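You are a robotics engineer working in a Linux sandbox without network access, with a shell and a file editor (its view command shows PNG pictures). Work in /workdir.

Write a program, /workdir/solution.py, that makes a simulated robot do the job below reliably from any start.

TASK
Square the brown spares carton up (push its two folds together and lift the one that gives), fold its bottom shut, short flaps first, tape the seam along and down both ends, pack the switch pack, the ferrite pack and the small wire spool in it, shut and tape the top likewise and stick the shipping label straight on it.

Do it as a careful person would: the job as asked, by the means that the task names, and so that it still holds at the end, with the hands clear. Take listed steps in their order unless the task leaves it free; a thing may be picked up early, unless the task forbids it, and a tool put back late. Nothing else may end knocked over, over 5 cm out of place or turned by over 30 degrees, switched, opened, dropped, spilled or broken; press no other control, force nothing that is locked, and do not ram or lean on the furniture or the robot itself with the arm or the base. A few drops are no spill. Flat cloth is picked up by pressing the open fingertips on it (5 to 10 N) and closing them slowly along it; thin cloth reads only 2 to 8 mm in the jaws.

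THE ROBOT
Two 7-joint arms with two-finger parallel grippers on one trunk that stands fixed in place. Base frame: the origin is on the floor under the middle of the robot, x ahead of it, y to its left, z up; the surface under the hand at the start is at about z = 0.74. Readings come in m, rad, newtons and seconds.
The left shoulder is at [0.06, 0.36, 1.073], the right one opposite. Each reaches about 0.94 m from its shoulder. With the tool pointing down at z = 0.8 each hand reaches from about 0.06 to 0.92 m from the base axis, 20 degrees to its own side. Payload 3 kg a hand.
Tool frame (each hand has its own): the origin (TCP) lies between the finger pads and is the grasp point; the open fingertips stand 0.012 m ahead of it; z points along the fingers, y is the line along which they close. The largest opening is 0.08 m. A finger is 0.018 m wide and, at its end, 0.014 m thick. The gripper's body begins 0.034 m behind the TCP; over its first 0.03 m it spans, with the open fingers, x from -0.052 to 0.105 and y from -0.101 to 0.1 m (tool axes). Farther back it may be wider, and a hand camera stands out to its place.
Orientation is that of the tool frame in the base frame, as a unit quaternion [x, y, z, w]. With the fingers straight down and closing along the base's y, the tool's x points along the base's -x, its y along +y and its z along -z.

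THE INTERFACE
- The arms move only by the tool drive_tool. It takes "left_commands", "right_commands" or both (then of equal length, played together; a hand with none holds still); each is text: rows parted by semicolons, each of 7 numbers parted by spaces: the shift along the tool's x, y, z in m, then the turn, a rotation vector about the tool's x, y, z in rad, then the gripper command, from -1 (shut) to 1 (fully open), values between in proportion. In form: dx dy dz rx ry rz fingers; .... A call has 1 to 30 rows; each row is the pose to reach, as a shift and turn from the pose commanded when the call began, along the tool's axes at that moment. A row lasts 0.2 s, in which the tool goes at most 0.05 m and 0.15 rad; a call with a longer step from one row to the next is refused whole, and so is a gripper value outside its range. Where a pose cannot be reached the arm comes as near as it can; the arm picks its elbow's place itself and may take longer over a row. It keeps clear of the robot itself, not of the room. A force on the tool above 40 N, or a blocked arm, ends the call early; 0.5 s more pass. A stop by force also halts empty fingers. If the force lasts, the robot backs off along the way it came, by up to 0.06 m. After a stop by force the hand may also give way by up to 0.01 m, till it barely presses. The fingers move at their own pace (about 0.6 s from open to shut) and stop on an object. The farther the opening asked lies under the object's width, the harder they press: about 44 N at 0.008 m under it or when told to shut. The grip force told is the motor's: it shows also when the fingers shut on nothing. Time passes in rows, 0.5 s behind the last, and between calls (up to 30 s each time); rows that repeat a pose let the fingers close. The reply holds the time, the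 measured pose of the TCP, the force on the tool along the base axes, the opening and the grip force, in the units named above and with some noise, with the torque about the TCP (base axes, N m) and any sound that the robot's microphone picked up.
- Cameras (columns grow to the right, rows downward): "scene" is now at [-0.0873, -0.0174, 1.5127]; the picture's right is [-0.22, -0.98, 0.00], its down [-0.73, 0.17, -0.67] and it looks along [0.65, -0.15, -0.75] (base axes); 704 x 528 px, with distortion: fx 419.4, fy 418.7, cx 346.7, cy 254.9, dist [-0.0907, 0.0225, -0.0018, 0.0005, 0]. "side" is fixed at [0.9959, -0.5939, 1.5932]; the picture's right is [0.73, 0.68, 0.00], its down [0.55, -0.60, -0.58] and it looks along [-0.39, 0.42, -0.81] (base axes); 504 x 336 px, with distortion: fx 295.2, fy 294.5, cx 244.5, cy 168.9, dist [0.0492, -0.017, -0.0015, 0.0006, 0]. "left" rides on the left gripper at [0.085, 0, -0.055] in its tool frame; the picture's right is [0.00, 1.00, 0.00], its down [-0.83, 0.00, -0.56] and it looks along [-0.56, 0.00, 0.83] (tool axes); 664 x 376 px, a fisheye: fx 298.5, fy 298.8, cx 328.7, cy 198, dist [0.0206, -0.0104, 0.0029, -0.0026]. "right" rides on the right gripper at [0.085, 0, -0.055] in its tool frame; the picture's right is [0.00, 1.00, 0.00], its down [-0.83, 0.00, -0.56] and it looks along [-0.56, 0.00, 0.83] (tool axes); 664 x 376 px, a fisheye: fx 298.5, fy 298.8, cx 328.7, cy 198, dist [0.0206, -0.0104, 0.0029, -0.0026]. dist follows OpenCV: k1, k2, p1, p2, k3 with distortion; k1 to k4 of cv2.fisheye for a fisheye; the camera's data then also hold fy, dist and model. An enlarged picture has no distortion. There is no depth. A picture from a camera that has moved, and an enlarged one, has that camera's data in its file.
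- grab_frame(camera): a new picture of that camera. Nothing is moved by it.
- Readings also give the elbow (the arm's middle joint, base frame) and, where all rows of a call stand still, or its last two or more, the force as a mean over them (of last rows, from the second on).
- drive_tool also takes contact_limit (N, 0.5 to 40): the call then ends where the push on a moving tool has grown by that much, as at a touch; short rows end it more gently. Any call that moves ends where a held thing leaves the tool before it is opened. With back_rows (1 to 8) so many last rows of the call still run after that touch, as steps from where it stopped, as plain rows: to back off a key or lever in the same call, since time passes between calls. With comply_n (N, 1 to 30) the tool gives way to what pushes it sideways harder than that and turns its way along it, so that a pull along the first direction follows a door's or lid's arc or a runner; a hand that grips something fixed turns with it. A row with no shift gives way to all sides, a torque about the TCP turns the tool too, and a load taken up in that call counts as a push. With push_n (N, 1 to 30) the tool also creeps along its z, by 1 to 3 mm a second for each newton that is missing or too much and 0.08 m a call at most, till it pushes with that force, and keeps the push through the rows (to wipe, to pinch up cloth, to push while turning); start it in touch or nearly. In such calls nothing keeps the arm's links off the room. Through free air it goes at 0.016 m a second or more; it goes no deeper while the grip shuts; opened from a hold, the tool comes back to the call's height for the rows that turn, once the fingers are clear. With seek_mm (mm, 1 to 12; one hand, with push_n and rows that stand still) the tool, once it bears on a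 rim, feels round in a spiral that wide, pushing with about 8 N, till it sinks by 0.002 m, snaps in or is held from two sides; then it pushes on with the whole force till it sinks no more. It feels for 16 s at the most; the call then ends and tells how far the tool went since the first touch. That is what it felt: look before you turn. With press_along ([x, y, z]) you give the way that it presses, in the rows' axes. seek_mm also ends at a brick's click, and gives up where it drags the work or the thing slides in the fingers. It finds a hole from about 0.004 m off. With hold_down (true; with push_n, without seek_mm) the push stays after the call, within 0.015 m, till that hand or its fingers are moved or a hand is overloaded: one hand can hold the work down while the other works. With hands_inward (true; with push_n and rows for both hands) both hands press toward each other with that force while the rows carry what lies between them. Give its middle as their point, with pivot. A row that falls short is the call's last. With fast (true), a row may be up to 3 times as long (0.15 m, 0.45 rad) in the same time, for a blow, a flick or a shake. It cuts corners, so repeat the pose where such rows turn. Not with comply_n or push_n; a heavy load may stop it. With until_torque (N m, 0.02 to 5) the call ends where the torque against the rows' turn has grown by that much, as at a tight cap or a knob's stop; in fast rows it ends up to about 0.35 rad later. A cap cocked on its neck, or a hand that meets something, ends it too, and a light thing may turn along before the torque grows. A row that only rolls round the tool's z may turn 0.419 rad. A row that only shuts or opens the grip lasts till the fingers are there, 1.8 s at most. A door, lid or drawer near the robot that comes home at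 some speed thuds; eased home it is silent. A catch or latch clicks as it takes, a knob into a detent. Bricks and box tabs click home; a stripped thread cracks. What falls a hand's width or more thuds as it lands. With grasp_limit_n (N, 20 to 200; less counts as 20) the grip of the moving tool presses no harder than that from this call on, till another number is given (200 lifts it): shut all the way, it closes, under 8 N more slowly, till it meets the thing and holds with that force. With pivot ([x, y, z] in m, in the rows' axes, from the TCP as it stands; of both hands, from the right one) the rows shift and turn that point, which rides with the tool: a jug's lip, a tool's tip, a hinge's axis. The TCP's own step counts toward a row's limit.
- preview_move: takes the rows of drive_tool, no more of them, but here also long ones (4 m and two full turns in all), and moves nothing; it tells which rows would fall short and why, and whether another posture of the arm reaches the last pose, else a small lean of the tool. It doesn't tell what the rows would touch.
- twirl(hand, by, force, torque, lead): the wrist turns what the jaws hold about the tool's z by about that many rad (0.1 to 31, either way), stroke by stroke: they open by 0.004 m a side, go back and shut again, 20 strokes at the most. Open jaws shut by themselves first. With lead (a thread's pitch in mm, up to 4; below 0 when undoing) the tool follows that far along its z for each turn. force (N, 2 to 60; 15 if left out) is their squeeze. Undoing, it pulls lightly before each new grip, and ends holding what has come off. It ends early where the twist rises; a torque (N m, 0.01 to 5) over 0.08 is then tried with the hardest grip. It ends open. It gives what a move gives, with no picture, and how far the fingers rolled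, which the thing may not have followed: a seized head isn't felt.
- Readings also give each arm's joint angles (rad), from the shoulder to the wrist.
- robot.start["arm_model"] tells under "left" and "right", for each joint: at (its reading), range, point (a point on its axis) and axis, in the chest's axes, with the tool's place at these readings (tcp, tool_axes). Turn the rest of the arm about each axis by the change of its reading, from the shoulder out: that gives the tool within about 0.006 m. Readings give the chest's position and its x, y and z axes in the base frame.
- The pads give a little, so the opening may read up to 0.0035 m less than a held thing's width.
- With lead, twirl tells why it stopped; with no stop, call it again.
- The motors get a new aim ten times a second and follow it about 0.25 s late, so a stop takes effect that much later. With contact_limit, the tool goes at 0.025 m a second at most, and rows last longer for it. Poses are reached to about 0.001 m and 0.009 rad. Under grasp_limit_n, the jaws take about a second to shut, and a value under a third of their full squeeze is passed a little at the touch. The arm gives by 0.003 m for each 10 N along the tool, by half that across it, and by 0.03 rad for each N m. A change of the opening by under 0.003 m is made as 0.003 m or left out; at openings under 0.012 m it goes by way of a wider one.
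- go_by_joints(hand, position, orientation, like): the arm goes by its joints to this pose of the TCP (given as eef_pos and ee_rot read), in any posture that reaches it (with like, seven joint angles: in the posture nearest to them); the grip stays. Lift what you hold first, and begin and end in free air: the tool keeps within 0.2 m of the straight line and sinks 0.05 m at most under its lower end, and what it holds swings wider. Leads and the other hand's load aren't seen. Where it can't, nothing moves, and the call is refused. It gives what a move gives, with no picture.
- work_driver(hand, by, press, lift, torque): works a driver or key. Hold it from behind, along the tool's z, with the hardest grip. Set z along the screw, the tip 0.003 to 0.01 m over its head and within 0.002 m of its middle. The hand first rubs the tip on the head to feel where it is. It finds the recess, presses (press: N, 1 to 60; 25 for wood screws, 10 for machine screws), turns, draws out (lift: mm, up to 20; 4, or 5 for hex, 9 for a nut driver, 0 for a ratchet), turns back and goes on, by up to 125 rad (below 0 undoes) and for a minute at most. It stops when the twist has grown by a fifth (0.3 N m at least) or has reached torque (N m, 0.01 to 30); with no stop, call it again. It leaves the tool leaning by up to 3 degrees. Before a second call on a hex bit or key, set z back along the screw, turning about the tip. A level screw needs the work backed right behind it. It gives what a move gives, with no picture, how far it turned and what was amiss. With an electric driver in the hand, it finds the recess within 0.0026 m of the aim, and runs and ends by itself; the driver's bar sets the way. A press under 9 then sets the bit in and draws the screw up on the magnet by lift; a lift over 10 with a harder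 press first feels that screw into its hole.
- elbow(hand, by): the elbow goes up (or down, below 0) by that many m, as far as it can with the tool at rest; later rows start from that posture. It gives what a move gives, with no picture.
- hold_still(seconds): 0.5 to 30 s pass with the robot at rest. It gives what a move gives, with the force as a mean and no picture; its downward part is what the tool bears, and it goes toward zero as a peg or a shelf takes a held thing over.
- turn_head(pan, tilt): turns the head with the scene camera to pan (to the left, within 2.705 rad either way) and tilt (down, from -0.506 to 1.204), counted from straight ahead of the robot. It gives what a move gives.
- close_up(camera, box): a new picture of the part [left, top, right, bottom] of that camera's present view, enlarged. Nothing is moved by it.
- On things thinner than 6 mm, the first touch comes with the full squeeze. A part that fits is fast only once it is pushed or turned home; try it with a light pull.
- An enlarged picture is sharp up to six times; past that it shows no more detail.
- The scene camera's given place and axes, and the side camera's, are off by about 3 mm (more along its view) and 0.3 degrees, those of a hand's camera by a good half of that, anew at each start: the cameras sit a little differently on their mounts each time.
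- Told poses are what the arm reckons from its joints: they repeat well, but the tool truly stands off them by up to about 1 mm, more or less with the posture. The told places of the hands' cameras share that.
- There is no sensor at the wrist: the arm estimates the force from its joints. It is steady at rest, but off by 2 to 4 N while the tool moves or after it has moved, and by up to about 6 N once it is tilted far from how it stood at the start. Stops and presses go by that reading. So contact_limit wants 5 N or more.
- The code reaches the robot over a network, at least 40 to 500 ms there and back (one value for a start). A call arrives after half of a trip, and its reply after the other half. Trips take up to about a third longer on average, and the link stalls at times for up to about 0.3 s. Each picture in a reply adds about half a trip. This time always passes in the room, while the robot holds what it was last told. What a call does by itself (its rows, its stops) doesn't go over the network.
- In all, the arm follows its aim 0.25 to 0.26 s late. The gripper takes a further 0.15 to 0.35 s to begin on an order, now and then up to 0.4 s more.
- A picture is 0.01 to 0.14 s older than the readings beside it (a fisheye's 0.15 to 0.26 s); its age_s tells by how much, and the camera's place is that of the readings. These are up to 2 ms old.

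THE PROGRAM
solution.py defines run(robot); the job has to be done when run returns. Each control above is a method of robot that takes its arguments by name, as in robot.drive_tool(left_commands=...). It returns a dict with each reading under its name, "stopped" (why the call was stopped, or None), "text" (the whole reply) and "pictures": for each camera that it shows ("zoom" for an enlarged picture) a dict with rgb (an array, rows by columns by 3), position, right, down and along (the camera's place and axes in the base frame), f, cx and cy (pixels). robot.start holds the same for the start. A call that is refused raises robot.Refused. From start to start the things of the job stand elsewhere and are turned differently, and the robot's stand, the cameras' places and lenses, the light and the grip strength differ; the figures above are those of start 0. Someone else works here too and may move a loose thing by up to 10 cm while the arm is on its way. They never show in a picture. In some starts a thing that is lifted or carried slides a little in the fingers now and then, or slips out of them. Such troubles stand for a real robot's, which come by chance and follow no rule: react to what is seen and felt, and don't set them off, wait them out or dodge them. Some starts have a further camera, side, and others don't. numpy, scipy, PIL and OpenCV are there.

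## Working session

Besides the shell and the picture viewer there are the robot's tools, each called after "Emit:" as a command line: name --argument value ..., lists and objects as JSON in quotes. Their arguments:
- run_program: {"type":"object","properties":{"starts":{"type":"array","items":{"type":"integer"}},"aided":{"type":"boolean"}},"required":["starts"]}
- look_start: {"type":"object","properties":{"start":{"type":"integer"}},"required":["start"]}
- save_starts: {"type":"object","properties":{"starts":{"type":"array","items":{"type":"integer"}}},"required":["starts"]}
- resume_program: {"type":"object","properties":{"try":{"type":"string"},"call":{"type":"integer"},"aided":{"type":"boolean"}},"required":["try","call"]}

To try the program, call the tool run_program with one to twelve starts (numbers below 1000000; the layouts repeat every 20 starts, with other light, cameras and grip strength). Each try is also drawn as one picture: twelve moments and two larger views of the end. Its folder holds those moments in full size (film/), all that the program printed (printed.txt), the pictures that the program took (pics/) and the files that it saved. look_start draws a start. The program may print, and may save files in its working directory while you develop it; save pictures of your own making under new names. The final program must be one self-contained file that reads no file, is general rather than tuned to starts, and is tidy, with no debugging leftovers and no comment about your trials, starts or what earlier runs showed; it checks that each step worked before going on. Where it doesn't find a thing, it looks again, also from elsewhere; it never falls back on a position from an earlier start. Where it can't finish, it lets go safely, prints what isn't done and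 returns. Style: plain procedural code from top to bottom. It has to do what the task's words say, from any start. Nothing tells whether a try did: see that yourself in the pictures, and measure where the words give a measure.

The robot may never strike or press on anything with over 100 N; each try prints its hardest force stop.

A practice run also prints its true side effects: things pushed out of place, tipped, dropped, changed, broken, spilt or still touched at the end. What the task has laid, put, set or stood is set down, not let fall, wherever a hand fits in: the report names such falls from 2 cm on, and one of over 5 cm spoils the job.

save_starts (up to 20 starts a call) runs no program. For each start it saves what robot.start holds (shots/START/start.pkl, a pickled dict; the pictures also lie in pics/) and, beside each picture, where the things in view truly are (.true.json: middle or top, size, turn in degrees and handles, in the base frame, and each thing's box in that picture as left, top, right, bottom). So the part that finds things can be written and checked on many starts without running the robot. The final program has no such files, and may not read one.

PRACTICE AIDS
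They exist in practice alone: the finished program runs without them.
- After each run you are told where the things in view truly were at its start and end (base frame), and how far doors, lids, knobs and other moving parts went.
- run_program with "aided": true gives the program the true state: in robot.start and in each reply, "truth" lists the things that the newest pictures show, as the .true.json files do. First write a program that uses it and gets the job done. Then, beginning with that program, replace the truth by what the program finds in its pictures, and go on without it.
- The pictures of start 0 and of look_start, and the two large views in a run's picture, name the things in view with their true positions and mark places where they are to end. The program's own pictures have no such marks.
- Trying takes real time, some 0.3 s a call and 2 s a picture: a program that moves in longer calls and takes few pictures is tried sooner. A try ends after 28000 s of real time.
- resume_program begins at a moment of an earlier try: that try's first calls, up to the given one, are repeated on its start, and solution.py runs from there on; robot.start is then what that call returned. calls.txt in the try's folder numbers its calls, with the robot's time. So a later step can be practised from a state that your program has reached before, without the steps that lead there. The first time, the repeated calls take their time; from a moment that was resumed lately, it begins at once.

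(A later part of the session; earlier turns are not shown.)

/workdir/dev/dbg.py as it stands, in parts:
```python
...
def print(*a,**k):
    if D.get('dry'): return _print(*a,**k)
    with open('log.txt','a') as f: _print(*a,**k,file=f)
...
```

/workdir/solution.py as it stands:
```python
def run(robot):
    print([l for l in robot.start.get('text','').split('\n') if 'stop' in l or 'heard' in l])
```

Emit:
resume_program --try "110_start249" --call 380 --aided true

```text
start 249: the program ran to its end; ended at 836 s after 0 calls; force stops 2, the hardest at 40 N; side effects: order switch pack on the floor; order switch pack was dropped, not set down; picture: runs/114_start249/film.png
truly, at the start (base frame, m): brown spares carton middle [0.581, -0.181, 0.742], turned -95.0 degrees; switch pack middle [0.464, 0.105, 0.757], turned -64.0 degrees; brown spares carton inside top [0.541, -0.178, 0.818], turned -95.0 degrees; ferrite pack middle [0.576, 0.117, 0.756], turned -87.0 degrees; small wire spool middle [0.499, 0.235, 0.756], turned 98.0 degrees; shipping label middle [0.664, 0.177, 0.815], turned -84.0 degrees; brown spares carton left bottom flap middle [0.505, -0.139, 0.748], turned to 0.0 degrees (shut 90.0, open 0.0); brown spares carton front bottom flap middle [0.497, -0.173, 0.742], turned to 0.0 degrees (shut 90.0, open 0.0); brown spares carton left wall middle [0.584, -0.146, 0.748], turned to 2.0 degrees (shut 90.0, open 0.0); label feeder middle [0.697, 0.18, 0.777], turned -84.0 degrees; brown spares carton back bottom flap middle [0.483, -0.323, 0.751], turned to 0.0 degrees (shut 90.0, open 0.0); brown spares carton left top flap middle [0.664, -0.154, 0.748], turned to 0.0 degrees (shut 90.0, open 0.0); brown spares carton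 front top flap middle [0.664, -0.189, 0.742], turned to 0.0 degrees (shut 90.0, open 0.0); brown spares carton back wall middle [0.567, -0.331, 0.751], turned to 178.0 degrees (shut 90.0, open 0.0); brown spares carton right bottom flap middle [0.484, -0.358, 0.744], turned to -0.0 degrees (shut 90.0, open 0.0); brown spares carton back top flap middle [0.65, -0.338, 0.751], turned to 0.0 degrees (shut 90.0, open 0.0)
truly, at the end (base frame, m): brown spares carton middle [0.565, -0.272, 0.787], turned -160.0 degrees; switch pack middle [0.416, 0.548, 0.017], turned -6.0 degrees; ferrite pack middle [0.482, -0.21, 0.763], turned -158.0 degrees; shipping label middle [0.664, 0.177, 0.815], turned -84.0 degrees; brown spares carton front top flap middle [0.552, -0.236, 0.833], turned to 90.2 degrees (shut 90.0, open 0.0); brown spares carton right top flap middle [0.468, -0.225, 0.829], turned to 89.9 degrees (shut 90.0, open 0.0); brown spares carton back top flap middle [0.523, -0.164, 0.833], turned to 90.2 degrees (shut 90.0, open 0.0); brown spares carton left top flap middle [0.607, -0.175, 0.829], turned to 89.9 degrees (shut 90.0, open 0.0); brown spares carton right wall middle [0.432, -0.238, 0.787], turned to 88.9 degrees (shut 90.0, open 0.0); brown spares carton front bottom flap middle [0.552, -0.236, 0.742], turned to 90.0 degrees (shut 90.0, open 0.0); brown spares carton right bottom flap middle [0.468, -0.225, 0.745], turned to 89.7 degrees (shut 90.0, open 0.0); brown spares carton back wall middle [0.51, -0.128, 0.787], turned to 91.1 degrees (shut 90.0, open 0.0); red tape gun middle [0.593, -0.509, 0.769], turned -1.0 degrees; brown spares carton left wall middle [0.643, -0.162, 0.787], turned to 88.9 degrees (shut 90.0, open 0.0); brown spares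 carton back bottom flap middle [0.523, -0.164, 0.742], turned to 90.0 degrees (shut 90.0, open 0.0); brown spares carton left bottom flap middle [0.607, -0.175, 0.745], turned to 89.7 degrees (shut 90.0, open 0.0)
truly, parts that move: brown spares carton left bottom flap turns from 90 (shut) to 0 (open) degrees: 0 at the start, 0 to 89.9 on the way, 89.7 at the end; brown spares carton front bottom flap turns from 90 (shut) to 0 (open) degrees: 0 at the start, 0 to 90.2 on the way, 90 at the end; brown spares carton left wall turns from 90 (shut) to 0 (open) degrees: 2 at the start, 2 to 88.9 on the way, 88.9 at the end; brown spares carton back bottom flap turns from 90 (shut) to 0 (open) degrees: 0 at the start, 0 to 90.2 on the way, 90 at the end; brown spares carton left top flap turns from 90 (shut) to 0 (open) degrees: 0 at the start, -1.2 to 93.8 on the way, 89.9 at the end; brown spares carton front top flap turns from 90 (shut) to 0 (open) degrees: 0 at the start, -106.1 to 90.3 on the way, 90.2 at the end; brown spares carton back wall turns from 90 (shut) to 0 (open) degrees: 178 at the start, 91.1 to 178 on the way, 91.1 at the end; brown spares carton right bottom flap turns from 90 (shut) to 0 (open) degrees: -0 at the start, -0 to 89.9 on the way, 89.7 at the end
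['stops so far: 2, the hardest at 40 N']
```

```bash
cd /workdir && cp dev/old/v110/solution.py solution.py && cmp solution.py runs/110_start258/solution.py && echo "identical to the last batch's program" && python3 -B -c "import solution; print(callable(solution.run))" && grep -nE '^import|^from' solution.py; echo "leftovers:"; grep -nE "open\(|pickle|truth|note\(|trace\(|D\[|imwrite|TODO|time\.sleep" solution.py; echo "prints:"; grep -n 'print(' solution.py; echo "comments:"; grep -nE '#' solution.py | grep -v -- '-----' | cut -c1-170; wc -l solution.py
```

```text
identical to the last batch's program
True
6:import itertools
8:import cv2
9:import numpy as np
10:from scipy.spatial.transform import Rotation
leftovers:
prints:
1440:            print('The %s lies in the carton, but may have fallen in instead of being set down.' % name)
1598:            print('Trouble: %s.' % trouble)
1613:            print('Not done: %s.' % '; '.join(what for what, *_ in STEPS[number:]))
comments:
18:# The carton, from hinge to hinge; its rim stands high while it rests on its top flaps.
22:state = {}  # the robot, its last reply, and what each hand was last told
23:room = {}   # where the things of the job were last seen
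24:lies = {}   # and in which of their forms they lay
25:box = {}    # the carton's foot point, axes (x along the seam) and rim height
215:# Each link's length, offset and twist (modified Denavit-Hartenberg), and its shape as rods with a radius.
409:#
410:# A thing is a set of slabs (a centre and three half edges each) that follow from its values: x, y, turn, and
411:# for the carton its shear and flap angles. It is found by laying its outline on the colour edges in pictures.
549:ROLL, ROLLER = vec(0.037, 0.009, 0), vec(0.1425, -0.051, -0.001)  # in the gun's own axes
768:    if lit.sum() < 22:  # the handle has swung against the camera and darkens its picture
773:    shown = shown[spans[shown] < np.minimum.accumulate(spans[shown][::-1])[::-1] + 0.001]  # not where the roll shows behind it
781:# Fingers, body, camera and wrist, with some room about them: least x, most x, most |y| and most z in the tool's axes.
1087:END = HALF_LENGTH + SKIN + 0.012  # the roller's axis when it touches an end wall
1270:        if end < 0 and heights is not stations[0]:  # on the way down a pressed roller may jam
1356:        state['swivel'] = swivel  # to spare the left wrist, the closing hands turn the carton so far; the roll turns it back
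1444:    for _ in range(2):  # from close by, the thing may turn out to lie on another side than it seemed to
1481:LABEL_LANE = 0.037  # from the seam to the middle of the left flap
1615 solution.py
```

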